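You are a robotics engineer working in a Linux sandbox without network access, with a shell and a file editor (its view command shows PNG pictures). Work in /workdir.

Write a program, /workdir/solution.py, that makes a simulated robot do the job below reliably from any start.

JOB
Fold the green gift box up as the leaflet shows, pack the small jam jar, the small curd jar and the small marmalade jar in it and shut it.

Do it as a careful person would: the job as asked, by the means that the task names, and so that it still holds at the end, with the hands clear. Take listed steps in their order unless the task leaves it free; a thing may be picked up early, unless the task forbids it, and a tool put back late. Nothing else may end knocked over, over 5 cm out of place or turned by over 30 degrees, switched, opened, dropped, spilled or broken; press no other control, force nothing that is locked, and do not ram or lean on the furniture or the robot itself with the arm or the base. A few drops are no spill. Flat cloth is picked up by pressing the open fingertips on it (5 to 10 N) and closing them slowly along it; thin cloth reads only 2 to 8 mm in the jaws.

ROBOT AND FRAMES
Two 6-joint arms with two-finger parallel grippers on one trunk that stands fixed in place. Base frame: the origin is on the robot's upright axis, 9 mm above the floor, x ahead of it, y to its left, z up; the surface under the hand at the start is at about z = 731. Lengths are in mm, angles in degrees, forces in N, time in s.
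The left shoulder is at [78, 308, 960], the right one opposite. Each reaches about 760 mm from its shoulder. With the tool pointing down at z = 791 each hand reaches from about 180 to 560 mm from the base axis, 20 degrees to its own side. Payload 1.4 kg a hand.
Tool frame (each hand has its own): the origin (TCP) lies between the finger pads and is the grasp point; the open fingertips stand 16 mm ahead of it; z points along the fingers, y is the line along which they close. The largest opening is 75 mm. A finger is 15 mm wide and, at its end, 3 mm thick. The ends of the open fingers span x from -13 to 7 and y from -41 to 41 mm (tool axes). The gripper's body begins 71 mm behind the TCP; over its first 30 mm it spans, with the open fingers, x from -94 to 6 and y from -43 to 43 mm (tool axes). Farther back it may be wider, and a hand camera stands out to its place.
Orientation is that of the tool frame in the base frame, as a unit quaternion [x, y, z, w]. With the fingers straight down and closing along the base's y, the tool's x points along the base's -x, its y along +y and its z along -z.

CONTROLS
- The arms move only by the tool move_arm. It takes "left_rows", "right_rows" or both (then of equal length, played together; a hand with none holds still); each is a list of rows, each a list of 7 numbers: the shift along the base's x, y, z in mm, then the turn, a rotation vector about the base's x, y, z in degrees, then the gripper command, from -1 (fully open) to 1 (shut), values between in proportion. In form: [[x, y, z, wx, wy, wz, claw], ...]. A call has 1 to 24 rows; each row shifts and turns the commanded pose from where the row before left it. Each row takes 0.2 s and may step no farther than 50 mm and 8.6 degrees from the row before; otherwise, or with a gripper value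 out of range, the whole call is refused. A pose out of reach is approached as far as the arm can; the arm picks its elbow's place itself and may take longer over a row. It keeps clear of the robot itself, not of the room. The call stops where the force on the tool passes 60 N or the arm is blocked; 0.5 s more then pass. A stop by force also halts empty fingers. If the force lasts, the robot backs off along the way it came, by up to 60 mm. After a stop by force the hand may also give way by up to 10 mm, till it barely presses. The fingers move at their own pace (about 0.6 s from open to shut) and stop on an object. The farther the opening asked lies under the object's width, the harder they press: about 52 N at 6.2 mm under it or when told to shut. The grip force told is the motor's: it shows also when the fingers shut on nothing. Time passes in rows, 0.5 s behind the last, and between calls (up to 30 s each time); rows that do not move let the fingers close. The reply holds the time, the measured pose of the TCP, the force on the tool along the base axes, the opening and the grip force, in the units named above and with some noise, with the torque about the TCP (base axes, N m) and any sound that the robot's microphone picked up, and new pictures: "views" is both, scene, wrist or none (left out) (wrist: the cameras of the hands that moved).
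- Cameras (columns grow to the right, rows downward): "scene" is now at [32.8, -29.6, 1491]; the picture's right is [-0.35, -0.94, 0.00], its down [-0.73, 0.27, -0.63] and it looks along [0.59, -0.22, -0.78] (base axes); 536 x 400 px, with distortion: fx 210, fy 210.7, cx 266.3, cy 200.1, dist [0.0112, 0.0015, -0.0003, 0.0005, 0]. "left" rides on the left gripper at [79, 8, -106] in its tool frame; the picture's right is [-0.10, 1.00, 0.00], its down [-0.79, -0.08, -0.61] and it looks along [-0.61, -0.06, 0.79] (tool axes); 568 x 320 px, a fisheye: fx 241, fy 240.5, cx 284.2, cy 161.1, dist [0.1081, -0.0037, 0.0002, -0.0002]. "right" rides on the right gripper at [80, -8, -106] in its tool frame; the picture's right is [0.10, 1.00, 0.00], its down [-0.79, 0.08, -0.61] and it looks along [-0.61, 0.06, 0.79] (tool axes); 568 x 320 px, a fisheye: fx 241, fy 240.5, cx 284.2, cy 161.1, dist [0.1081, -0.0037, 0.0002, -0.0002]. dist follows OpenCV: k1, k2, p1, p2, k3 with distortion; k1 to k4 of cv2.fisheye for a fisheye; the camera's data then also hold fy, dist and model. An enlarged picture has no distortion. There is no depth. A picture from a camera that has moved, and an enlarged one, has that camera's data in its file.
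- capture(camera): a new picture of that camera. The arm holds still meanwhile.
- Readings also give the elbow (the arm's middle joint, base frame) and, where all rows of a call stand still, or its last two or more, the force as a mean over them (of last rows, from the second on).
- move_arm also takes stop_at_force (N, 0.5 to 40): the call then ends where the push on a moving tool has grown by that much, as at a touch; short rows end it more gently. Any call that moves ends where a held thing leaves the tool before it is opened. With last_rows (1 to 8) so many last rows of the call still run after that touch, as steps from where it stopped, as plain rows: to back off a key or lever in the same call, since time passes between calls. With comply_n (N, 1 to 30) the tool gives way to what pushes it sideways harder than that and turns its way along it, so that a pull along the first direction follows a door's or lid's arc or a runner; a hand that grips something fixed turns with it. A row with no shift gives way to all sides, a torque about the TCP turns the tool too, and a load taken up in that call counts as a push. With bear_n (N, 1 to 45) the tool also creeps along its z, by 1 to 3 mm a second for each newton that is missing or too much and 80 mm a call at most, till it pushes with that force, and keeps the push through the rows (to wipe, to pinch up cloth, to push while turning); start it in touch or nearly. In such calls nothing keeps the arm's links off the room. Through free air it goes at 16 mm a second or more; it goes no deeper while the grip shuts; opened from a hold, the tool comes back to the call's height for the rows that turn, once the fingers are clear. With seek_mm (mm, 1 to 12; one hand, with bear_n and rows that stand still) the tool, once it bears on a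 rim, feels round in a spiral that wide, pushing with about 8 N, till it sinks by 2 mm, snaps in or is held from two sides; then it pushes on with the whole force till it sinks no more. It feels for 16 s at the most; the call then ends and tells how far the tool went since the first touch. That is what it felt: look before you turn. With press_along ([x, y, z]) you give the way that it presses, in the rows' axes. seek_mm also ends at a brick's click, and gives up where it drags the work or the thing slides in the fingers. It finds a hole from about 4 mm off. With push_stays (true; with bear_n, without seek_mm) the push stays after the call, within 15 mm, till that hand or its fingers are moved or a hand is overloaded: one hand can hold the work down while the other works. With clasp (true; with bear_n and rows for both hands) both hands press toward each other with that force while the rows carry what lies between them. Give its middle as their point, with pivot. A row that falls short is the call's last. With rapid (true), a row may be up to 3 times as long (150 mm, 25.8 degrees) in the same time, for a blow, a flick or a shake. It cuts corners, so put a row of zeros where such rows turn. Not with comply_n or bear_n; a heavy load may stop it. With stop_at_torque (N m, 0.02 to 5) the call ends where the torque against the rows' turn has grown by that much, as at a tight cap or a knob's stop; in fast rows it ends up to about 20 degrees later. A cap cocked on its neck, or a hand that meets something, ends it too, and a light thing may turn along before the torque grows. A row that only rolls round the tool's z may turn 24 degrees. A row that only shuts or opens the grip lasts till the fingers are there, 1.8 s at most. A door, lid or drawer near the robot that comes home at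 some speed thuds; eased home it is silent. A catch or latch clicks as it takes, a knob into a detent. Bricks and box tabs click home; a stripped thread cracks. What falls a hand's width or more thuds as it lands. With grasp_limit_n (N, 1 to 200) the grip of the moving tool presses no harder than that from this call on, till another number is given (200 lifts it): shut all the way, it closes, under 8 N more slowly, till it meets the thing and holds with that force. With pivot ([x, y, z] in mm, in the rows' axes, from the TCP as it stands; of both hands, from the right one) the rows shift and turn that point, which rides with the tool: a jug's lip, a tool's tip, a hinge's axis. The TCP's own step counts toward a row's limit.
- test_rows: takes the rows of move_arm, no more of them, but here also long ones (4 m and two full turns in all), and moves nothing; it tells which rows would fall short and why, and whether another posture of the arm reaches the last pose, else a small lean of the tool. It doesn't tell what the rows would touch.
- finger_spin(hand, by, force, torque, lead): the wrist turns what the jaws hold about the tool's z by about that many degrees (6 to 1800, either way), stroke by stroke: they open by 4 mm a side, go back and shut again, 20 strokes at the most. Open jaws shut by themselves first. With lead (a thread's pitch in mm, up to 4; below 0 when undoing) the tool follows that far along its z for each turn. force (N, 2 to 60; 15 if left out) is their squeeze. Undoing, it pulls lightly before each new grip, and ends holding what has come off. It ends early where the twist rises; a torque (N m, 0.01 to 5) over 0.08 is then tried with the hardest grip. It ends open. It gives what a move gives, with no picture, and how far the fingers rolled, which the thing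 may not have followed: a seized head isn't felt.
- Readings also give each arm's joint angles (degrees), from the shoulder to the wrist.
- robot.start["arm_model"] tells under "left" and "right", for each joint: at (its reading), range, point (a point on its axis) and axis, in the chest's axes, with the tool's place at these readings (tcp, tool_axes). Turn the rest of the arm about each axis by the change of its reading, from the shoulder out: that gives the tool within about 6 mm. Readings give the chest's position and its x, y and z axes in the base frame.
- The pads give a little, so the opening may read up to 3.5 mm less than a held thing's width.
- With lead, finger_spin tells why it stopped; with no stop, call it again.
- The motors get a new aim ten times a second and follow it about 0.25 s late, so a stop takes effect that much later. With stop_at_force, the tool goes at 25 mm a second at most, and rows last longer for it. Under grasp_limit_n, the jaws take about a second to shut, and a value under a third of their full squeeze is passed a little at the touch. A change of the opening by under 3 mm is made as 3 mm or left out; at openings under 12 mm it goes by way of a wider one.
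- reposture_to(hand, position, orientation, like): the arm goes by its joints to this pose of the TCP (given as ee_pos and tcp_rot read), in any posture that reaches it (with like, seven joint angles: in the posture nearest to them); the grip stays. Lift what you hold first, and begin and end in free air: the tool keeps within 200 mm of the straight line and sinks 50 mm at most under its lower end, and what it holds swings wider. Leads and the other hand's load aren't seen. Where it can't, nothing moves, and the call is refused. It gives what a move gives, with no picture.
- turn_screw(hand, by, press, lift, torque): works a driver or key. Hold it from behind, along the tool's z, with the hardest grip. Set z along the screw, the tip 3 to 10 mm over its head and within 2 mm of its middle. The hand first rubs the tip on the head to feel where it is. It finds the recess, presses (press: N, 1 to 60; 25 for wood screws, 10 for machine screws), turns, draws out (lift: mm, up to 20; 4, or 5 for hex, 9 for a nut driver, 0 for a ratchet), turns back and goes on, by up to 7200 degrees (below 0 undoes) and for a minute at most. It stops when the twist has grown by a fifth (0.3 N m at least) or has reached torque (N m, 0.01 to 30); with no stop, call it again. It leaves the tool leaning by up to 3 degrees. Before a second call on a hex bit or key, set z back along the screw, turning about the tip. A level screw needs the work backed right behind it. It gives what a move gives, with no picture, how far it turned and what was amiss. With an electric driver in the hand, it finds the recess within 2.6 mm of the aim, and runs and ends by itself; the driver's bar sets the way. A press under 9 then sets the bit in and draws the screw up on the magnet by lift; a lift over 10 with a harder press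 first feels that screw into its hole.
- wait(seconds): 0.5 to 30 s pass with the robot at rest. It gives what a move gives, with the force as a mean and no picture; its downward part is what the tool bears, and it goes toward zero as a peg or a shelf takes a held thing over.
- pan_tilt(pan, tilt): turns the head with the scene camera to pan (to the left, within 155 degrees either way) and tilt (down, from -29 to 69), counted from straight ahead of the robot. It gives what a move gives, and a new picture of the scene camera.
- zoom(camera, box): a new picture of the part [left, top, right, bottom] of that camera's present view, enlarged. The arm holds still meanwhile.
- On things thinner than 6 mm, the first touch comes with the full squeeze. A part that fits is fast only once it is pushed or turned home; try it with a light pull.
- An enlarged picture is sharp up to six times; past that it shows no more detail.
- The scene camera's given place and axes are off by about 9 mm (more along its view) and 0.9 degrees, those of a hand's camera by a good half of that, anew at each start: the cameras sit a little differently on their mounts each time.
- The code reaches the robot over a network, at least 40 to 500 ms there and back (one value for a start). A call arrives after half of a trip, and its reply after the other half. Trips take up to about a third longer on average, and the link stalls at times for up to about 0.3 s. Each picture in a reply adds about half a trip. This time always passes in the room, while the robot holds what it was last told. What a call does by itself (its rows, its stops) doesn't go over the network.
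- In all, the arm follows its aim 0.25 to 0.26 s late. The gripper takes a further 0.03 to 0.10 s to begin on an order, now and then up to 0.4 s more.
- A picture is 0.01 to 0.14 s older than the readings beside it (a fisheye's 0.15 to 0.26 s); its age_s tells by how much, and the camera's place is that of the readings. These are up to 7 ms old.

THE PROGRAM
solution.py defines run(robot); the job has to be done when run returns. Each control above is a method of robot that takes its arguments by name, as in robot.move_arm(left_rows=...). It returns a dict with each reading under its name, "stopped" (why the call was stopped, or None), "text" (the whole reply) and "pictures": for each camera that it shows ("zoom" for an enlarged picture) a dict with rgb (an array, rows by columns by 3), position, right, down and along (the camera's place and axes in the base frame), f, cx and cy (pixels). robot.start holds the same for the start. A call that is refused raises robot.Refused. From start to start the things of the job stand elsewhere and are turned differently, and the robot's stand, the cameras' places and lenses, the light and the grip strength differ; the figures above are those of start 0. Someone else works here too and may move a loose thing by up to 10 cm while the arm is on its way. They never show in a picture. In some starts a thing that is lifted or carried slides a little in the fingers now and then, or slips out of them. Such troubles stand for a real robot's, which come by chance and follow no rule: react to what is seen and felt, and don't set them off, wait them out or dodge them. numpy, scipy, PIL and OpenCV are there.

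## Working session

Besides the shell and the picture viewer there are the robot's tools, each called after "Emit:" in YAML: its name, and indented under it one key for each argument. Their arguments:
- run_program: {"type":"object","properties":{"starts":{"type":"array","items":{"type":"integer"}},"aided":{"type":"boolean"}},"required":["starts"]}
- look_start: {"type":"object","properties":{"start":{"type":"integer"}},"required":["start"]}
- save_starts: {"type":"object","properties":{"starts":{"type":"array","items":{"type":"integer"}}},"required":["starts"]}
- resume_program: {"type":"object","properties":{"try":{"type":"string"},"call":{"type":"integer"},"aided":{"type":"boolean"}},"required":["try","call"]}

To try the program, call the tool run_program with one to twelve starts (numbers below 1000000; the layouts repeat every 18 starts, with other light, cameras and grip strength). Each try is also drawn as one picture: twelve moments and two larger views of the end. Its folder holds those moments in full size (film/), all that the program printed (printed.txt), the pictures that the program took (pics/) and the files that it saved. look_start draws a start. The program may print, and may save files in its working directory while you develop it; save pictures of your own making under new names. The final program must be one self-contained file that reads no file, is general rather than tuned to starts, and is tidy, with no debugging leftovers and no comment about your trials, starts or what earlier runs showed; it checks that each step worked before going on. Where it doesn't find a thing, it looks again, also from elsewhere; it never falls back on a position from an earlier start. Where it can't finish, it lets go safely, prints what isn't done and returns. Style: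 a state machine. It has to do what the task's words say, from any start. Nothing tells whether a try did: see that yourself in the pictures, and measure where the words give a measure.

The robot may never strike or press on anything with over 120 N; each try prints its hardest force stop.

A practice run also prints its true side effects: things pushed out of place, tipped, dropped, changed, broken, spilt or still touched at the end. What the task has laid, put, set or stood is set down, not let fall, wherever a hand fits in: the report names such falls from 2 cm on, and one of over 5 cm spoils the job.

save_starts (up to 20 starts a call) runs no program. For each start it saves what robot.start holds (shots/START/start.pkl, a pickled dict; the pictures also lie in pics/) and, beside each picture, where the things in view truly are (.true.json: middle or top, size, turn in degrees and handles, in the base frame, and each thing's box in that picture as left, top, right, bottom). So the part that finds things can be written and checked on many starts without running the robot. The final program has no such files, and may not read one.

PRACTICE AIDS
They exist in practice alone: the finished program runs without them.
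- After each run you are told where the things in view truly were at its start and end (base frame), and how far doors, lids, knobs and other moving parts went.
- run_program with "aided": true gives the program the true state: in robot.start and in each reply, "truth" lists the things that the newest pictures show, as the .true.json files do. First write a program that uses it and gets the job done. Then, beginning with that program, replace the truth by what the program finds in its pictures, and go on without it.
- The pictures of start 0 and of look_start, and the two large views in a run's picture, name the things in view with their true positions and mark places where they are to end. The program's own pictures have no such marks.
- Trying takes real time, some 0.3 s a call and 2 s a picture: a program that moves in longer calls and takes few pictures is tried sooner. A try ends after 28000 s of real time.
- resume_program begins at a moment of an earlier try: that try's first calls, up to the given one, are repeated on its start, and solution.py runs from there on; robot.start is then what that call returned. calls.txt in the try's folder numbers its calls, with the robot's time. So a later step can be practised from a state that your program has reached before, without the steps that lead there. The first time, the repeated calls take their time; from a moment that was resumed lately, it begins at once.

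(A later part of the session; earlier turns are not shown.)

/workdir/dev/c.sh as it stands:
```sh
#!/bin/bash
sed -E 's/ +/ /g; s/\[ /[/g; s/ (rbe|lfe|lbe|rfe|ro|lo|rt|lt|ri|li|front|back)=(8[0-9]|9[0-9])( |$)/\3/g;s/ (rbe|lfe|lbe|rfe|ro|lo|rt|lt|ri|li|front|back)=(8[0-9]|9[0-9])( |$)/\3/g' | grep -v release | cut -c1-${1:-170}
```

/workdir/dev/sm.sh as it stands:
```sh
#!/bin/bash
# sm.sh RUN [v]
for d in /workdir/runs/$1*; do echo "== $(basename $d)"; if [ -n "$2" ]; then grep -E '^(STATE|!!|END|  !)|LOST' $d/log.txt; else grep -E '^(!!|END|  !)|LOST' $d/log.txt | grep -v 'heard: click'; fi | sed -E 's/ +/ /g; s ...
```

Emit:
run_program:
  starts: [59,76,95,97,99,101,103,104]
  aided: true

```text
start 59: the program ran to its end; ended at 1045 s after 549 calls; force stops 0; side effects: none; picture: runs/146_start59/film.png
truly, at the start (base frame, mm): green gift box middle [425.0, 128.0, 737.0], turned 39.0 degrees; small jam jar middle [357.0, 434.0, 755.0], turned 6.0 degrees; green gift box inside top [422.0, 131.0, 738.0], turned 39.0 degrees; small curd jar middle [539.0, 411.0, 755.0], turned 66.0 degrees; small marmalade jar middle [448.0, -106.0, 755.0], turned -112.0 degrees; green gift box left inner wall middle [274.0, 7.0, 737.0], turned to -0.0 degrees (shut 90.0, open 0.0); green gift box left wall top middle [300.0, 28.0, 737.0], turned to -0.0 degrees (shut 90.0, open 0.0); green gift box left outer wall middle [327.0, 50.0, 737.0], turned to -0.0 degrees (shut 90.0, open 0.0); green gift box left front ear middle [388.0, -6.0, 737.0], turned to -0.0 degrees (shut 90.0, open 0.0); green gift box lid middle [321.0, 256.0, 737.0], turned to -0.0 degrees (shut 90.0, open 0.0); green gift box right lid wing middle [403.0, 322.0, 737.0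], turned to 0.0 degrees (shut 90.0, open 0.0); green gift box tuck flap middle [273.0, 317.0, 737.0], turned to -0.0 degrees (shut 90.0, open 0.0); green gift box left back ear middle [286.0, 121.0, 737.0], turned to 0.0 degrees (shut 90.0, open 0.0); green gift box back wall middle [372.0, 193.0, 737.0], turned to -0.0 degrees (shut 90.0, open 0.0); green gift box right back ear middle [461.0, 262.0, 737.0], turned to 0.0 degrees (shut 90.0, open 0.0); green gift box left lid wing middle [240.0, 190.0, 737.0], turned to 0.0 degrees (shut 90.0, open 0.0)
truly, at the end (base frame, mm): green gift box middle [393.0, -5.0, 737.0], turned -93.0 degrees; small jam jar middle [357.0, 434.0, 755.0], turned 6.0 degrees; green gift box inside top [397.0, -5.0, 738.0], turned -93.0 degrees; small curd jar middle [539.0, 411.0, 755.0], turned 66.0 degrees; small marmalade jar middle [623.0, -276.0, 755.0], turned -138.0 degrees; green gift box left inner wall middle [405.0, 185.0, 765.0], turned to 1.7 degrees (shut 90.0, open 0.0); green gift box right front ear middle [356.0, -92.0, 769.0], turned to 90.0 degrees (shut 90.0, open 0.0); green gift box left wall top middle [403.0, 153.0, 753.0], turned to 5.1 degrees (shut 90.0, open 0.0); green gift box front wall middle [339.0, -1.0, 768.0], turned to 84.6 degrees (shut 90.0, open 0.0); green gift box right inner wall middle [383.0, -179.0, 795.0], turned to 1.1 degrees (shut 90.0, open 0.0); green gift box right wall top middle [385.0, -153.0, 774.0], turned to 2.7 degrees (shut 90.0, open 0.0); green gift box right back ear middle [421.0, -98.0, 769.0], turned to 86.8 degrees (shut 90.0, open 0.0); green gift box right outer wall middle [386.0, -124.0, 755.0], turned to 34.2 degrees (shut 90.0, open 0.0); green gift box right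 lid wing middle [480.0, -115.0, 836.0], turned to 0.0 degrees (shut 90.0, open 0.0); green gift box left outer wall middle [401.0, 119.0, 745.0], turned to 14.1 degrees (shut 90.0, open 0.0); green gift box left front ear middle [367.0, 87.0, 769.0], turned to 89.4 degrees (shut 90.0, open 0.0)
truly, parts that move: green gift box left inner wall turns from 90 (shut) to 0 (open) degrees: -0 at the start, -0 to 7.2 on the way, 1.7 at the end; green gift box left wall top turns from 90 (shut) to 0 (open) degrees: -0 at the start, -0 to 11.7 on the way, 5.1 at the end; green gift box left outer wall turns from 90 (shut) to 0 (open) degrees: -0 at the start, -0 to 85.7 on the way, 14.1 at the end; green gift box left front ear turns from 90 (shut) to 0 (open) degrees: -0 at the start, -74.7 to 172 on the way, 89.4 at the end; green gift box lid turns from 90 (shut) to 0 (open) degrees: -0 at the start, -59 to 6 on the way, -36 at the end; green gift box right lid wing turns from 90 (shut) to 0 (open) degrees: 0 at the start, 0 to 0.1 on the way, 0 at the end; green gift box tuck flap turns from 90 (shut) to 0 (open) degrees: -0 at the start, -0 to 32.1 on the way, 8.5 at the end; green gift box left back ear turns from 90 (shut) to 0 (open) degrees: 0 at the start, -39.5 to 158.7 on the way, 79.1 at the end
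Trying to roll the left side wall in: the left outer panel stands at 13 degrees.
Trying to roll the left side wall in: the left outer panel stands at 13 degrees.
Trying to roll the left side wall in: the left outer panel stands at 14 degrees.
Trying to roll the left side wall in: the left outer panel stands at 13 degrees.

start 76: the program ran to its end; ended at 1739 s after 724 calls; force stops 0; side effects: none; picture: runs/146_start76/film.png
truly, at the start (base frame, mm): green gift box middle [460.0, -85.0, 741.0], turned -89.0 degrees; small jam jar middle [441.0, 240.0, 760.0], turned -112.0 degrees; green gift box inside top [464.0, -85.0, 743.0], turned -89.0 degrees; small curd jar middle [686.0, 20.0, 760.0], turned 138.0 degrees; small marmalade jar middle [667.0, -355.0, 760.0], turned 85.0 degrees; green gift box left front ear middle [376.0, 25.0, 741.0], turned to 0.0 degrees (shut 90.0, open 0.0); green gift box right front ear middle [382.0, -200.0, 741.0], turned to 0.0 degrees (shut 90.0, open 0.0); green gift box left wall top middle [456.0, 74.0, 741.0], turned to 0.0 degrees (shut 90.0, open 0.0); green gift box left inner wall middle [456.0, 108.0, 741.0], turned to 0.0 degrees (shut 90.0, open 0.0); green gift box left outer wall middle [457.0, 40.0, 741.0], turned to 0.0 degrees (shut 90.0, open 0.0); green gift box front wall middle [378.0, -88.0, 741.0], turned to 0.0 degrees (shut 90.0, open 0.0); green gift box right outer wall middle [464.0, -210.0, 741.0], turned to 0.0 degrees (shut 90.0, open 0.0); green gift box right wall top middle [464.0, -245.0, 741.0], turned to 0.0 degrees (shut 90.0, open 0.0); green gift box right inner wall middle [465.0, -279.0, 741.0], turned to 0.0 degrees (shut 90.0, open 0.0); green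 gift box left back ear middle [539.0, 29.0, 741.0], turned to 0.0 degrees (shut 90.0, open 0.0); green gift box right back ear middle [545.0, -196.0, 741.0], turned to 0.0 degrees (shut 90.0, open 0.0)
truly, at the end (base frame, mm): green gift box middle [416.0, -1.0, 741.0], turned -86.0 degrees; small jam jar middle [411.0, 48.0, 763.0], turned 172.0 degrees; green gift box inside top [420.0, -1.0, 743.0], turned -86.0 degrees; small curd jar middle [400.0, -6.0, 763.0], turned 75.0 degrees; small marmalade jar middle [416.0, -60.0, 763.0], turned -179.0 degrees; green gift box left wall top middle [410.0, 89.0, 804.0], turned to 94.1 degrees (shut 90.0, open 0.0); green gift box right wall top middle [422.0, -91.0, 804.0], turned to 94.2 degrees (shut 90.0, open 0.0); green gift box right front ear middle [392.0, -93.0, 772.0], turned to 89.4 degrees (shut 90.0, open 0.0); green gift box left front ear middle [381.0, 87.0, 772.0], turned to 89.4 degrees (shut 90.0, open 0.0); green gift box left outer wall middle [410.0, 92.0, 773.0], turned to 89.6 degrees (shut 90.0, open 0.0); green gift box right outer wall middle [422.0, -94.0, 773.0], turned to 89.6 degrees (shut 90.0, open 0.0); green gift box left lid wing middle [410.0, 81.0, 782.0], turned to 89.0 degrees (shut 90.0, open 0.0); green gift box left inner wall middle [410.0, 85.0, 773.0], turned to 85.2 degrees (shut 90.0, open 0.0); green gift box right lid wing middle [421.0, -83.0, 782.0], turned to 89.0 degrees (shut 90.0, open 0.0); green gift box right inner wall middle [421.0, -87.0, 773.0], turned to 85.1 degrees (shut 90.0, open 0.0)
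truly, parts that move: green gift box left front ear turns from 90 (shut) to 0 (open) degrees: 0 at the start, -77.5 to 172 on the way, 89.4 at the end; green gift box right front ear turns from 90 (shut) to 0 (open) degrees: 0 at the start, -77.5 to 172 on the way, 89.4 at the end; green gift box left wall top turns from 90 (shut) to 0 (open) degrees: 0 at the start, 0 to 94.3 on the way, 94.1 at the end; green gift box left inner wall turns from 90 (shut) to 0 (open) degrees: 0 at the start, 0 to 105.7 on the way, 85.2 at the end; green gift box left outer wall turns from 90 (shut) to 0 (open) degrees: 0 at the start, 0 to 90.4 on the way, 89.6 at the end; green gift box front wall turns from 90 (shut) to 0 (open) degrees: 0 at the start, 0 to 161.2 on the way, 89.3 at the end; green gift box right outer wall turns from 90 (shut) to 0 (open) degrees: 0 at the start, -0.2 to 90.4 on the way, 89.6 at the end; green gift box right wall top turns from 90 (shut) to 0 (open) degrees: 0 at the start, 0 to 97 on the way, 94.2 at the end
Trying to lower the lid with its wings inside: the box doesn't look as it should.
Trying to press the lid home: the lid panel stands at 84 degrees.
Trying to press the lid home: the lid panel stands at 85 degrees.
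Trying to press the lid home: the lid panel stands at 86 degrees.

start 95: the program ran to its end; ended at 1466 s after 637 calls; force stops 0; side effects: none; picture: runs/146_start95/film.png
truly, at the start (base frame, mm): green gift box middle [425.0, 128.0, 737.0], turned 39.0 degrees; small jam jar middle [357.0, 434.0, 755.0], turned 6.0 degrees; green gift box inside top [422.0, 131.0, 738.0], turned 39.0 degrees; small curd jar middle [539.0, 411.0, 755.0], turned 66.0 degrees; small marmalade jar middle [448.0, -106.0, 755.0], turned -112.0 degrees; green gift box left inner wall middle [274.0, 7.0, 737.0], turned to -0.0 degrees (shut 90.0, open 0.0); green gift box left wall top middle [300.0, 28.0, 737.0], turned to -0.0 degrees (shut 90.0, open 0.0); green gift box left outer wall middle [327.0, 50.0, 737.0], turned to -0.0 degrees (shut 90.0, open 0.0); green gift box left front ear middle [388.0, -6.0, 737.0], turned to -0.0 degrees (shut 90.0, open 0.0); green gift box left back ear middle [286.0, 121.0, 737.0], turned to 0.0 degrees (shut 90.0, open 0.0); green gift box lid middle [321.0, 256.0, 737.0], turned to -0.0 degrees (shut 90.0, open 0.0); green gift box tuck flap middle [273.0, 317.0, 737.0], turned to -0.0 degrees (shut 90.0, open 0.0); green gift box left lid wing middle [240.0, 190.0, 737.0], turned to 0.0 degrees (shut 90.0, open 0.0); green gift box back wall middle [372.0, 193.0, 737.0], turned to -0.0 degrees (shut 90.0, open 0.0); green gift box right lid wing middle [403.0, 322.0, 737.0], turned to 0.0 degrees (shut 90.0, open 0.0); green gift box front wall middle [477.0, 64.0, 737.0], turned to 0.0 degrees (shut 90.0, open 0.0)
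truly, at the end (base frame, mm): green gift box middle [421.0, 17.0, 737.0], turned -85.0 degrees; small jam jar middle [411.0, 62.0, 758.0], turned -102.0 degrees; green gift box inside top [425.0, 17.0, 738.0], turned -85.0 degrees; small curd jar middle [402.0, 2.0, 758.0], turned -31.0 degrees; green gift box left wall top middle [413.0, 107.0, 800.0], turned to 94.5 degrees (shut 90.0, open 0.0); green gift box left front ear middle [384.0, 104.0, 767.0], turned to 89.4 degrees (shut 90.0, open 0.0); green gift box left outer wall middle [413.0, 110.0, 769.0], turned to 89.6 degrees (shut 90.0, open 0.0); green gift box left inner wall middle [413.0, 103.0, 769.0], turned to 84.9 degrees (shut 90.0, open 0.0); green gift box left lid wing middle [415.0, 99.0, 774.0], turned to 89.5 degrees (shut 90.0, open 0.0); green gift box right wall top middle [429.0, -73.0, 800.0], turned to 94.7 degrees (shut 90.0, open 0.0); green gift box right front ear middle [400.0, -76.0, 767.0], turned to 89.4 degrees (shut 90.0, open 0.0)
truly, parts that move: green gift box left inner wall turns from 90 (shut) to 0 (open) degrees: -0 at the start, -0 to 103.3 on the way, 84.9 at the end; green gift box left wall top turns from 90 (shut) to 0 (open) degrees: -0 at the start, -0 to 98.6 on the way, 94.5 at the end; green gift box left outer wall turns from 90 (shut) to 0 (open) degrees: -0 at the start, -0 to 90.4 on the way, 89.6 at the end; green gift box left front ear turns from 90 (shut) to 0 (open) degrees: -0 at the start, -77.4 to 172 on the way, 89.4 at the end; green gift box left back ear turns from 90 (shut) to 0 (open) degrees: 0 at the start, -38.3 to 157.1 on the way, 89.4 at the end; green gift box lid turns from 90 (shut) to 0 (open) degrees: -0 at the start, -59.2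 to 91.5 on the way, 91.5 at the end; green gift box tuck flap turns from 90 (shut) to 0 (open) degrees: -0 at the start, -0 to 128.2 on the way, 88.1 at the end; green gift box left lid wing turns from 90 (shut) to 0 (open) degrees: 0 at the start, -4.8 to 150.9 on the way, 89.5 at the end
Trying to fold the tuck flap: the right hand has missed the card.
Trying to lower the lid with its wings inside: the box doesn't look as it should.

start 97: the program ran to its end; ended at 1229 s after 570 calls; force stops 0; side effects: none; picture: runs/146_start97/film.png
truly, at the start (base frame, mm): green gift box middle [508.0, 75.0, 745.0], turned 138.0 degrees; small jam jar middle [387.0, 382.0, 764.0], turned -139.0 degrees; green gift box inside top [505.0, 72.0, 747.0], turned 138.0 degrees; small curd jar middle [610.0, 376.0, 764.0], turned -162.0 degrees; small marmalade jar middle [662.0, -124.0, 764.0], turned -164.0 degrees; green gift box right lid wing middle [320.0, 22.0, 745.0], turned to 0.0 degrees (shut 90.0, open 0.0); green gift box right inner wall middle [363.0, 204.0, 745.0], turned to -0.0 degrees (shut 90.0, open 0.0); green gift box right wall top middle [388.0, 182.0, 745.0], turned to -0.0 degrees (shut 90.0, open 0.0); green gift box tuck flap middle [347.0, -106.0, 745.0], turned to -0.0 degrees (shut 90.0, open 0.0); green gift box lid middle [398.0, -48.0, 745.0], turned to -0.0 degrees (shut 90.0, open 0.0); green gift box right back ear middle [369.0, 89.0, 745.0], turned to 0.0 degrees (shut 90.0, open 0.0); green gift box right outer wall middle [414.0, 158.0, 745.0], turned to -0.0 degrees (shut 90.0, open 0.0); green gift box right front ear middle [478.0, 211.0, 745.0], turned to -0.0 degrees (shut 90.0, open 0.0); green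 gift box back wall middle [452.0, 13.0, 745.0], turned to -0.0 degrees (shut 90.0, open 0.0); green gift box left lid wing middle [477.0, -117.0, 745.0], turned to 0.0 degrees (shut 90.0, open 0.0); green gift box front wall middle [563.0, 137.0, 745.0], turned to 0.0 degrees (shut 90.0, open 0.0)
truly, at the end (base frame, mm): green gift box middle [414.0, 26.0, 745.0], turned -100.0 degrees; green gift box left wall top middle [429.0, 115.0, 808.0], turned to 94.5 degrees (shut 90.0, open 0.0); green gift box left front ear middle [400.0, 119.0, 776.0], turned to 89.4 degrees (shut 90.0, open 0.0); green gift box left outer wall middle [430.0, 118.0, 777.0], turned to 89.6 degrees (shut 90.0, open 0.0); green gift box left inner wall middle [428.0, 111.0, 777.0], turned to 84.8 degrees (shut 90.0, open 0.0); green gift box left lid wing middle [429.0, 107.0, 783.0], turned to 89.0 degrees (shut 90.0, open 0.0); green gift box right wall top middle [399.0, -63.0, 808.0], turned to 93.9 degrees (shut 90.0, open 0.0)
truly, parts that move: green gift box right lid wing turns from 90 (shut) to 0 (open) degrees: 0 at the start, 0 to 146.9 on the way, 89 at the end; green gift box right inner wall turns from 90 (shut) to 0 (open) degrees: -0 at the start, -0 to 100.6 on the way, 85.4 at the end; green gift box right wall top turns from 90 (shut) to 0 (open) degrees: -0 at the start, -0 to 94 on the way, 93.9 at the end; green gift box tuck flap turns from 90 (shut) to 0 (open) degrees: -0 at the start, -0 to 132.3 on the way, 88.1 at the end; green gift box lid turns from 90 (shut) to 0 (open) degrees: -0 at the start, -71.5 to 91.5 on the way, 91.5 at the end; green gift box right back ear turns from 90 (shut) to 0 (open) degrees: 0 at the start, -77.2 to 172 on the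 way, 89.5 at the end; green gift box right outer wall turns from 90 (shut) to 0 (open) degrees: -0 at the start, -0.4 to 90.4 on the way, 89.6 at the end; green gift box right front ear turns from 90 (shut) to 0 (open) degrees: -0 at the start, -77.5 to 172 on the way, 89.4 at the end
Trying to slide the blank within reach: a finger has lost its corner.

start 99: the program ran to its end; ended at 905 s after 439 calls; force stops 0; side effects: none; picture: runs/146_start99/film.png
truly, at the start (base frame, mm): green gift box middle [476.0, -100.0, 748.0], turned -149.0 degrees; small jam jar middle [593.0, 214.0, 766.0], turned -138.0 degrees; green gift box inside top [478.0, -104.0, 749.0], turned -149.0 degrees; small curd jar middle [416.0, 123.0, 766.0], turned -156.0 degrees; small marmalade jar middle [462.0, -362.0, 766.0], turned 13.0 degrees; green gift box right inner wall middle [310.0, -200.0, 748.0], turned to -0.0 degrees (shut 90.0, open 0.0); green gift box right wall top middle [339.0, -183.0, 748.0], turned to -0.0 degrees (shut 90.0, open 0.0); green gift box right outer wall middle [369.0, -165.0, 748.0], turned to -0.0 degrees (shut 90.0, open 0.0); green gift box right front ear middle [337.0, -88.0, 748.0], turned to -0.0 degrees (shut 90.0, open 0.0); green gift box right back ear middle [421.0, -228.0, 748.0], turned to 0.0 degrees (shut 90.0, open 0.0); green gift box front wall middle [433.0, -29.0, 748.0], turned to 0.0 degrees (shut 90.0, open 0.0); green gift box right lid wing middle [471.0, -295.0, 748.0], turned to 0.0 degrees (shut 90.0, open 0.0); green gift box back wall middle [519.0, -171.0, 748.0], turned to -0.0 degrees (shut 90.0, open 0.0); green gift box lid middle [561.0, -241.0, 748.0], turned to -0.0 degrees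 (shut 90.0, open 0.0); green gift box left front ear middle [530.0, 28.0, 748.0], turned to -0.0 degrees (shut 90.0, open 0.0); green gift box left outer wall middle [583.0, -36.0, 748.0], turned to -0.0 degrees (shut 90.0, open 0.0)
truly, at the end (base frame, mm): green gift box middle [399.0, -2.0, 748.0], turned -89.0 degrees; small jam jar middle [637.0, 309.0, 766.0], turned -128.0 degrees; green gift box inside top [403.0, -2.0, 749.0], turned -89.0 degrees; small curd jar middle [539.0, 385.0, 766.0], turned -120.0 degrees; small marmalade jar middle [342.0, -417.0, 766.0], turned 4.0 degrees; green gift box left inner wall middle [396.0, 189.0, 774.0], turned to 1.2 degrees (shut 90.0, open 0.0); green gift box right front ear middle [369.0, -92.0, 780.0], turned to 89.4 degrees (shut 90.0, open 0.0); green gift box left wall top middle [396.0, 156.0, 763.0], turned to 2.9 degrees (shut 90.0, open 0.0); green gift box right inner wall middle [402.0, -176.0, 807.0], turned to 1.5 degrees (shut 90.0, open 0.0); green gift box right wall top middle [401.0, -150.0, 785.0], turned to 5.1 degrees (shut 90.0, open 0.0); green gift box front wall middle [345.0, -3.0, 779.0], turned to 84.7 degrees (shut 90.0, open 0.0); green gift box right back ear middle [432.0, -91.0, 780.0], turned to 88.7 degrees (shut 90.0, open 0.0); green gift box right lid wing middle [490.0, -105.0, 849.0], turned to 0.3 degrees (shut 90.0, open 0.0); green gift box right outer wall middle [401.0, -121.0, 766.0], turned to 33.7 degrees (shut 90.0, open 0.0); green gift box left outer wall middle [397.0, 122.0, 755.0], turned to 13.4 degrees (shut 90.0, open 0.0); green gift box lid middle [489.0, 0.0, 849.0], turned to -35.2 degrees (shut 90.0, open 0.0)
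truly, parts that move: green gift box right inner wall turns from 90 (shut) to 0 (open) degrees: -0 at the start, -0 to 6.7 on the way, 1.5 at the end; green gift box right wall top turns from 90 (shut) to 0 (open) degrees: -0 at the start, -0 to 11.4 on the way, 5.1 at the end; green gift box right outer wall turns from 90 (shut) to 0 (open) degrees: -0 at the start, -0.3 to 79.9 on the way, 33.7 at the end; green gift box right front ear turns from 90 (shut) to 0 (open) degrees: -0 at the start, -75.2 to 172 on the way, 89.4 at the end; green gift box right back ear turns from 90 (shut) to 0 (open) degrees: 0 at the start, -63 to 172 on the way, 88.7 at the end; green gift box front wall turns from 90 (shut) to 0 (open) degrees: 0 at the start, -0.1 to 160.8 on the way, 84.7 at the end; green gift box right lid wing turns from 90 (shut) to 0 (open) degrees: 0 at the start, 0 to 0.4 on the way, 0.3 at the end; green gift box back wall turns from 90 (shut) to 0 (open) degrees: -0 at the start, -0.1 to 157.7 on the way, 84.7 at the end
Trying to roll the left side wall in: the left outer panel stands at 12 degrees.
Trying to roll the left side wall in: the left outer panel stands at 13 degrees.
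Trying to roll the left side wall in: the left outer panel stands at 13 degrees.
Trying to roll the left side wall in: the left outer panel stands at 13 degrees.

start 101: the program ran to its end; ended at 2199 s after 928 calls; force stops 0; side effects: none; picture: runs/146_start101/film.png
truly, at the start (base frame, mm): green gift box middle [405.0, 220.0, 733.0], turned 92.0 degrees; small jam jar middle [177.0, 507.0, 751.0], turned -39.0 degrees; green gift box inside top [401.0, 220.0, 734.0], turned 92.0 degrees; small curd jar middle [273.0, 519.0, 751.0], turned 24.0 degrees; small marmalade jar middle [306.0, 60.0, 751.0], turned -60.0 degrees; green gift box left lid wing middle [244.0, 110.0, 733.0], turned to 0.0 degrees (shut 90.0, open 0.0); green gift box left back ear middle [327.0, 105.0, 733.0], turned to 0.0 degrees (shut 90.0, open 0.0); green gift box left inner wall middle [411.0, 26.0, 733.0], turned to -0.0 degrees (shut 90.0, open 0.0); green gift box left wall top middle [410.0, 60.0, 733.0], turned to -0.0 degrees (shut 90.0, open 0.0); green gift box left outer wall middle [409.0, 95.0, 733.0], turned to -0.0 degrees (shut 90.0, open 0.0); green gift box right lid wing middle [238.0, 320.0, 733.0], turned to 0.0 degrees (shut 90.0, open 0.0); green gift box lid middle [241.0, 215.0, 733.0], turned to -0.0 degrees (shut 90.0, open 0.0); green gift box back wall middle [322.0, 218.0, 733.0], turned to -0.0 degrees (shut 90.0, open 0.0); green gift box right back ear middle [321.0, 330.0, 733.0], turned to 0.0 degrees (shut 90.0, open 0.0); green gift box tuck flap middle [163.0, 213.0, 733.0], turned to -0.0 degrees (shut 90.0, open 0.0); green gift box left front ear middle [490.0, 110.0, 733.0], turned to -0.0 degrees (shut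 90.0, open 0.0)
truly, at the end (base frame, mm): green gift box middle [483.0, -8.0, 733.0], turned -70.0 degrees; small jam jar middle [465.0, -37.0, 754.0], turned -170.0 degrees; green gift box inside top [487.0, -6.0, 734.0], turned -70.0 degrees; small curd jar middle [499.0, -65.0, 754.0], turned -105.0 degrees; small marmalade jar middle [498.0, 16.0, 754.0], turned -63.0 degrees; green gift box tuck flap middle [439.0, -23.0, 860.0], turned to 58.2 degrees (shut 90.0, open 0.0); green gift box left lid wing middle [455.0, 69.0, 815.0], turned to 90.4 degrees (shut 90.0, open 0.0); green gift box left wall top middle [452.0, 77.0, 796.0], turned to 93.9 degrees (shut 90.0, open 0.0); green gift box lid middle [498.0, -2.0, 831.0], turned to 44.3 degrees (shut 90.0, open 0.0); green gift box right lid wing middle [511.0, -85.0, 815.0], turned to 88.0 degrees (shut 90.0, open 0.0); green gift box left outer wall middle [451.0, 80.0, 765.0], turned to 89.6 degrees (shut 90.0, open 0.0); green gift box left inner wall middle [454.0, 74.0, 765.0], turned to 85.5 degrees (shut 90.0, open 0.0); green gift box left front ear middle [425.0, 67.0, 763.0], turned to 89.5 degrees (shut 90.0, open 0.0); green gift box right wall top middle [514.0, -92.0, 796.0], turned to 93.6 degrees (shut 90.0, open 0.0); green gift box front wall middle [435.0, -25.0, 764.0], turned to 90.1 degrees (shut 90.0, open 0.0); green gift box right inner wall middle [512.0, -89.0, 765.0], turned to 85.7 degrees (shut 90.0, open 0.0)
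truly, parts that move: green gift box left lid wing turns from 90 (shut) to 0 (open) degrees: 0 at the start, 0 to 151.3 on the way, 90.4 at the end; green gift box left back ear turns from 90 (shut) to 0 (open) degrees: 0 at the start, -70.3 to 158.9 on the way, 89.4 at the end; green gift box left inner wall turns from 90 (shut) to 0 (open) degrees: -0 at the start, -0 to 111.3 on the way, 85.5 at the end; green gift box left wall top turns from 90 (shut) to 0 (open) degrees: -0 at the start, -0 to 93.9 on the way, 93.9 at the end; green gift box left outer wall turns from 90 (shut) to 0 (open) degrees: -0 at the start, -0 to 90.4 on the way, 89.6 at the end; green gift box right lid wing turns from 90 (shut) to 0 (open) degrees: 0 at the start, 0 to 145.3 on the way, 88 at the end; green gift box lid turns from 90 (shut) to 0 (open) degrees: -0 at the start, -72.4 to 82.4 on the way, 44.3 at the end; green gift box back wall turns from 90 (shut) to 0 (open) degrees: -0 at the start, -0.1 to 159.2 on the way, 90.3 at the end
Trying to lift the blank's edges off the table: the front panel stands at 9 degrees.
Trying to pack the jars: the left hand holds no jar.
Trying to fold the tuck flap: the right hand has missed the card.
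Trying to fold the tuck flap: the right hand has missed the card.
Trying to fold the tuck flap: the right hand has missed the card.
Trying to lower the lid with its wings inside: the right hand can't reach its place.
Trying to lower the lid with its wings inside: the box doesn't look as it should.
Trying to tuck the flap in: the flap wouldn't pass inside the front wall.
Trying to tuck the flap in: the flap wouldn't pass inside the front wall.
Trying to tuck the flap in: the flap wouldn't pass inside the front wall.
Trying to tuck the flap in: the flap wouldn't pass inside the front wall.

start 103: the program ran to its end; ended at 1455 s after 562 calls; force stops 0; side effects: none; picture: runs/146_start103/film.png
truly, at the start (base frame, mm): green gift box middle [363.0, 27.0, 743.0], turned -177.0 degrees; small jam jar middle [570.0, 295.0, 762.0], turned 24.0 degrees; green gift box inside top [363.0, 23.0, 745.0], turned -177.0 degrees; small curd jar middle [475.0, 206.0, 762.0], turned -15.0 degrees; small marmalade jar middle [351.0, -322.0, 762.0], turned -1.0 degrees; green gift box right back ear middle [254.0, -60.0, 743.0], turned to 0.0 degrees (shut 90.0, open 0.0); green gift box right lid wing middle [266.0, -142.0, 743.0], turned to 0.0 degrees (shut 90.0, open 0.0); green gift box back wall middle [367.0, -56.0, 743.0], turned to -0.0 degrees (shut 90.0, open 0.0); green gift box right outer wall middle [238.0, 21.0, 743.0], turned to -0.0 degrees (shut 90.0, open 0.0); green gift box lid middle [371.0, -137.0, 743.0], turned to -0.0 degrees (shut 90.0, open 0.0); green gift box right wall top middle [203.0, 20.0, 743.0], turned to -0.0 degrees (shut 90.0, open 0.0); green gift box right inner wall middle [169.0, 18.0, 743.0], turned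 to -0.0 degrees (shut 90.0, open 0.0); green gift box tuck flap middle [374.0, -215.0, 743.0], turned to -0.0 degrees (shut 90.0, open 0.0); green gift box right front ear middle [247.0, 103.0, 743.0], turned to -0.0 degrees (shut 90.0, open 0.0); green gift box front wall middle [359.0, 110.0, 743.0], turned to 0.0 degrees (shut 90.0, open 0.0); green gift box left back ear middle [479.0, -49.0, 743.0], turned to 0.0 degrees (shut 90.0, open 0.0)
truly, at the end (base frame, mm): green gift box middle [405.0, -3.0, 743.0], turned -85.0 degrees; small jam jar middle [396.0, -3.0, 765.0], turned -59.0 degrees; green gift box inside top [409.0, -3.0, 745.0], turned -85.0 degrees; small curd jar middle [405.0, 49.0, 765.0], turned -91.0 degrees; small marmalade jar middle [416.0, -51.0, 765.0], turned 85.0 degrees; green gift box right wall top middle [412.0, -93.0, 806.0], turned to 94.1 degrees (shut 90.0, open 0.0); green gift box left wall top middle [397.0, 86.0, 806.0], turned to 94.2 degrees (shut 90.0, open 0.0); green gift box right front ear middle [383.0, -96.0, 774.0], turned to 89.4 degrees (shut 90.0, open 0.0); green gift box left front ear middle [368.0, 84.0, 774.0], turned to 89.4 degrees (shut 90.0, open 0.0); green gift box right outer wall middle [413.0, -97.0, 775.0], turned to 89.6 degrees (shut 90.0, open 0.0); green gift box left outer wall middle [396.0, 90.0, 775.0], turned to 89.6 degrees (shut 90.0, open 0.0); green gift box right lid wing middle [412.0, -86.0, 784.0], turned to 89.0 degrees (shut 90.0, open 0.0); green gift box right inner wall middle [412.0, -90.0, 775.0], turned to 85.2 degrees (shut 90.0, open 0.0); green gift box left lid wing middle [397.0, 79.0, 784.0], turned to 89.0 degrees (shut 90.0, open 0.0); green gift box left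 inner wall middle [397.0, 83.0, 775.0], turned to 85.2 degrees (shut 90.0, open 0.0)
truly, parts that move: green gift box right back ear turns from 90 (shut) to 0 (open) degrees: 0 at the start, -74.5 to 171.6 on the way, 89.5 at the end; green gift box right lid wing turns from 90 (shut) to 0 (open) degrees: 0 at the start, 0 to 146.1 on the way, 89 at the end; green gift box back wall turns from 90 (shut) to 0 (open) degrees: -0 at the start, -0 to 160.2 on the way, 91.1 at the end; green gift box right outer wall turns from 90 (shut) to 0 (open) degrees: -0 at the start, -0 to 90.4 on the way, 89.6 at the end; green gift box lid turns from 90 (shut) to 0 (open) degrees: -0 at the start, -72.6 to 91.5 on the way, 87.7 at the end; green gift box right wall top turns from 90 (shut) to 0 (open) degrees: -0 at the start, -0 to 99.1 on the way, 94.1 at the end; green gift box right inner wall turns from 90 (shut) to 0 (open) degrees: -0 at the start, -0 to 104.5 on the way, 85.2 at the end; green gift box tuck flap turns from 90 (shut) to 0 (open) degrees: -0 at the start, -0 to 133 on the way, 91.9 at the end
Trying to press the lid home: the lid panel stands at 84 degrees.
Trying to press the lid home: the lid panel stands at 85 degrees.
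Trying to press the lid home: the lid panel stands at 85 degrees.

start 104: the program ran to its end; ended at 1265 s after 543 calls; force stops 0; side effects: none; picture: runs/146_start104/film.png
truly, at the start (base frame, mm): green gift box middle [444.0, 165.0, 741.0], turned -86.0 degrees; small jam jar middle [482.0, 490.0, 760.0], turned 6.0 degrees; green gift box inside top [448.0, 165.0, 743.0], turned -86.0 degrees; small curd jar middle [364.0, 499.0, 760.0], turned 153.0 degrees; small marmalade jar middle [537.0, -152.0, 760.0], turned 155.0 degrees; green gift box right front ear middle [370.0, 47.0, 741.0], turned to -0.0 degrees (shut 90.0, open 0.0); green gift box front wall middle [361.0, 159.0, 741.0], turned to 0.0 degrees (shut 90.0, open 0.0); green gift box right wall top middle [454.0, 5.0, 741.0], turned to -0.0 degrees (shut 90.0, open 0.0); green gift box right outer wall middle [452.0, 40.0, 741.0], turned to -0.0 degrees (shut 90.0, open 0.0); green gift box right inner wall middle [456.0, -29.0, 741.0], turned to -0.0 degrees (shut 90.0, open 0.0); green gift box right back ear middle [532.0, 57.0, 741.0], turned to 0.0 degrees (shut 90.0, open 0.0); green gift box left front ear middle [355.0, 272.0, 741.0], turned to -0.0 degrees (shut 90.0, open 0.0); green gift box back wall middle [527.0, 170.0, 741.0], turned to -0.0 degrees (shut 90.0, open 0.0); green gift box left outer wall middle [435.0, 289.0, 741.0], turned to -0.0 degrees (shut 90.0, open 0.0); green gift box right lid wing middle [614.0, 70.0, 741.0], turned to 0.0 degrees (shut 90.0, open 0.0); green gift box left inner wall middle [431.0, 358.0, 741.0], turned to -0.0 degrees (shut 90.0, open 0.0)
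truly, at the end (base frame, mm): green gift box middle [398.0, 11.0, 741.0], turned -96.0 degrees; small jam jar middle [386.0, 14.0, 763.0], turned -114.0 degrees; green gift box inside top [402.0, 11.0, 743.0], turned -96.0 degrees; small curd jar middle [403.0, 62.0, 763.0], turned 24.0 degrees; small marmalade jar middle [394.0, -40.0, 763.0], turned -138.0 degrees; green gift box left wall top middle [408.0, 101.0, 804.0], turned to 93.9 degrees (shut 90.0, open 0.0); green gift box right wall top middle [389.0, -78.0, 804.0], turned to 93.6 degrees (shut 90.0, open 0.0); green gift box left front ear middle [379.0, 104.0, 772.0], turned to 89.5 degrees (shut 90.0, open 0.0); green gift box right front ear middle [359.0, -75.0, 772.0], turned to 89.4 degrees (shut 90.0, open 0.0); green gift box right outer wall middle [388.0, -82.0, 773.0], turned to 89.6 degrees (shut 90.0, open 0.0); green gift box left outer wall middle [409.0, 104.0, 773.0], turned to 89.6 degrees (shut 90.0, open 0.0); green gift box left inner wall middle [408.0, 97.0, 773.0], turned to 85.4 degrees (shut 90.0, open 0.0); green gift box right inner wall middle [389.0, -75.0, 773.0], turned to 85.7 degrees (shut 90.0, open 0.0); green gift box left lid wing middle [409.0, 93.0, 779.0], turned to 89.0 degrees (shut 90.0, open 0.0); green gift box right lid wing middle [391.0, -71.0, 779.0], turned to 89.0 degrees (shut 90.0, open 0.0)
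truly, parts that move: green gift box right front ear turns from 90 (shut) to 0 (open) degrees: -0 at the start, -76.4 to 172 on the way, 89.4 at the end; green gift box front wall turns from 90 (shut) to 0 (open) degrees: 0 at the start, 0 to 160.8 on the way, 89.2 at the end; green gift box right wall top turns from 90 (shut) to 0 (open) degrees: -0 at the start, -0 to 93.7 on the way, 93.6 at the end; green gift box right outer wall turns from 90 (shut) to 0 (open) degrees: -0 at the start, -0.3 to 90.4 on the way, 89.6 at the end; green gift box right inner wall turns from 90 (shut) to 0 (open) degrees: -0 at the start, -0 to 105.4 on the way, 85.7 at the end; green gift box right back ear turns from 90 (shut) to 0 (open) degrees: 0 at the start, -65.5 to 167.4 on the way, 89.5 at the end; green gift box left front ear turns from 90 (shut) to 0 (open) degrees: -0 at the start, -76.4 to 171.9 on the way, 89.5 at the end; green gift box back wall turns from 90 (shut) to 0 (open) degrees: -0 at the start, -0.1 to 158.1 on the way, 91.2 at the end
Trying to slide the blank within reach: a finger has lost its corner.
```

```bash
cd /workdir; dev/sm.sh 146 | grep -v 'left the tool' | dev/c.sh 150
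```

```text
== 146_start101
!! lift the blank's edges off the table: the front panel stands at 9 degrees.
 ! 334 the left forearm leant on something, up to 5 N
!! pack the jars: the left hand holds no jar.
!! fold the tuck flap: the right hand has missed the card.
!! fold the tuck flap: the right hand has missed the card.
!! fold the tuck flap: the right hand has missed the card.
!! lower the lid with its wings inside: the right hand can't reach its place.
 762 LOST lower_lid #178 [(18, 283), (21, 269)] box 377 5 -117 lw=89 lid=8 rw=79 flap=58
!! lower the lid with its wings inside: the box doesn't look as it should.
!! tuck the flap in: the flap wouldn't pass inside the front wall.
!! tuck the flap in: the flap wouldn't pass inside the front wall.
!! tuck the flap in: the flap wouldn't pass inside the front wall.
!! tuck the flap in: the flap wouldn't pass inside the front wall.
END 928 None box 483 -8 -70 flap=58 lw=90 lid=44 rw=88 rt=94 cpu 526
== 146_start103
!! press the lid home: the lid panel stands at 84 degrees.
!! press the lid home: the lid panel stands at 85 degrees.
!! press the lid home: the lid panel stands at 85 degrees.
END 562 None box 405 -3 -85 lfe=89 rw=89 lw=89 cpu 460
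== 146_start104
!! slide the blank within reach: a finger has lost its corner.
END 543 None box 398 11 -96 rfe=89 ri=86 lw=89 rw=89 cpu 237
== 146_start59
!! roll the left side wall in: the left outer panel stands at 13 degrees.
!! roll the left side wall in: the left outer panel stands at 13 degrees.
!! roll the left side wall in: the left outer panel stands at 14 degrees.
!! roll the left side wall in: the left outer panel stands at 13 degrees.
END 549 None box 393 -5 -93 li=2 lt=5 rt=3 ro=34 lo=14 cpu 251
== 146_start76
 565 LOST lower_lid #124 [(18, 230), (25, 265)] box 328 15 -127 lw=85 lbe=90 lid=8 flap=68 rw=84
!! lower the lid with its wings inside: the box doesn't look as it should.
!! press the lid home: the lid panel stands at 84 degrees.
!! press the lid home: the lid panel stands at 85 degrees.
!! press the lid home: the lid panel stands at 86 degrees.
END 724 None box 416 -1 -86 lfe=89 lw=89 rw=89 cpu 376
== 146_start95
!! fold the tuck flap: the right hand has missed the card.
 550 LOST lower_lid #132 [(18, 224), (18, 231)] box 360 8 -129 lw=90 lid=10 flap=66 rw=79
!! lower the lid with its wings inside: the box doesn't look as it should.
END 637 None box 421 17 -85 li=85 lw=90 cpu 350
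== 146_start97
!! slide the blank within reach: a finger has lost its corner.
END 570 None box 414 26 -100 li=85 lw=89 cpu 237
== 146_start99
!! roll the left side wall in: the left outer panel stands at 12 degrees.
!! roll the left side wall in: the left outer panel stands at 13 degrees.
!! roll the left side wall in: the left outer panel stands at 13 degrees.
!! roll the left side wall in: the left outer panel stands at 13 degrees.
END 439 None box 399 -2 -89 lt=3 rt=5 ro=34 lo=13 lid=-35 cpu 254
```

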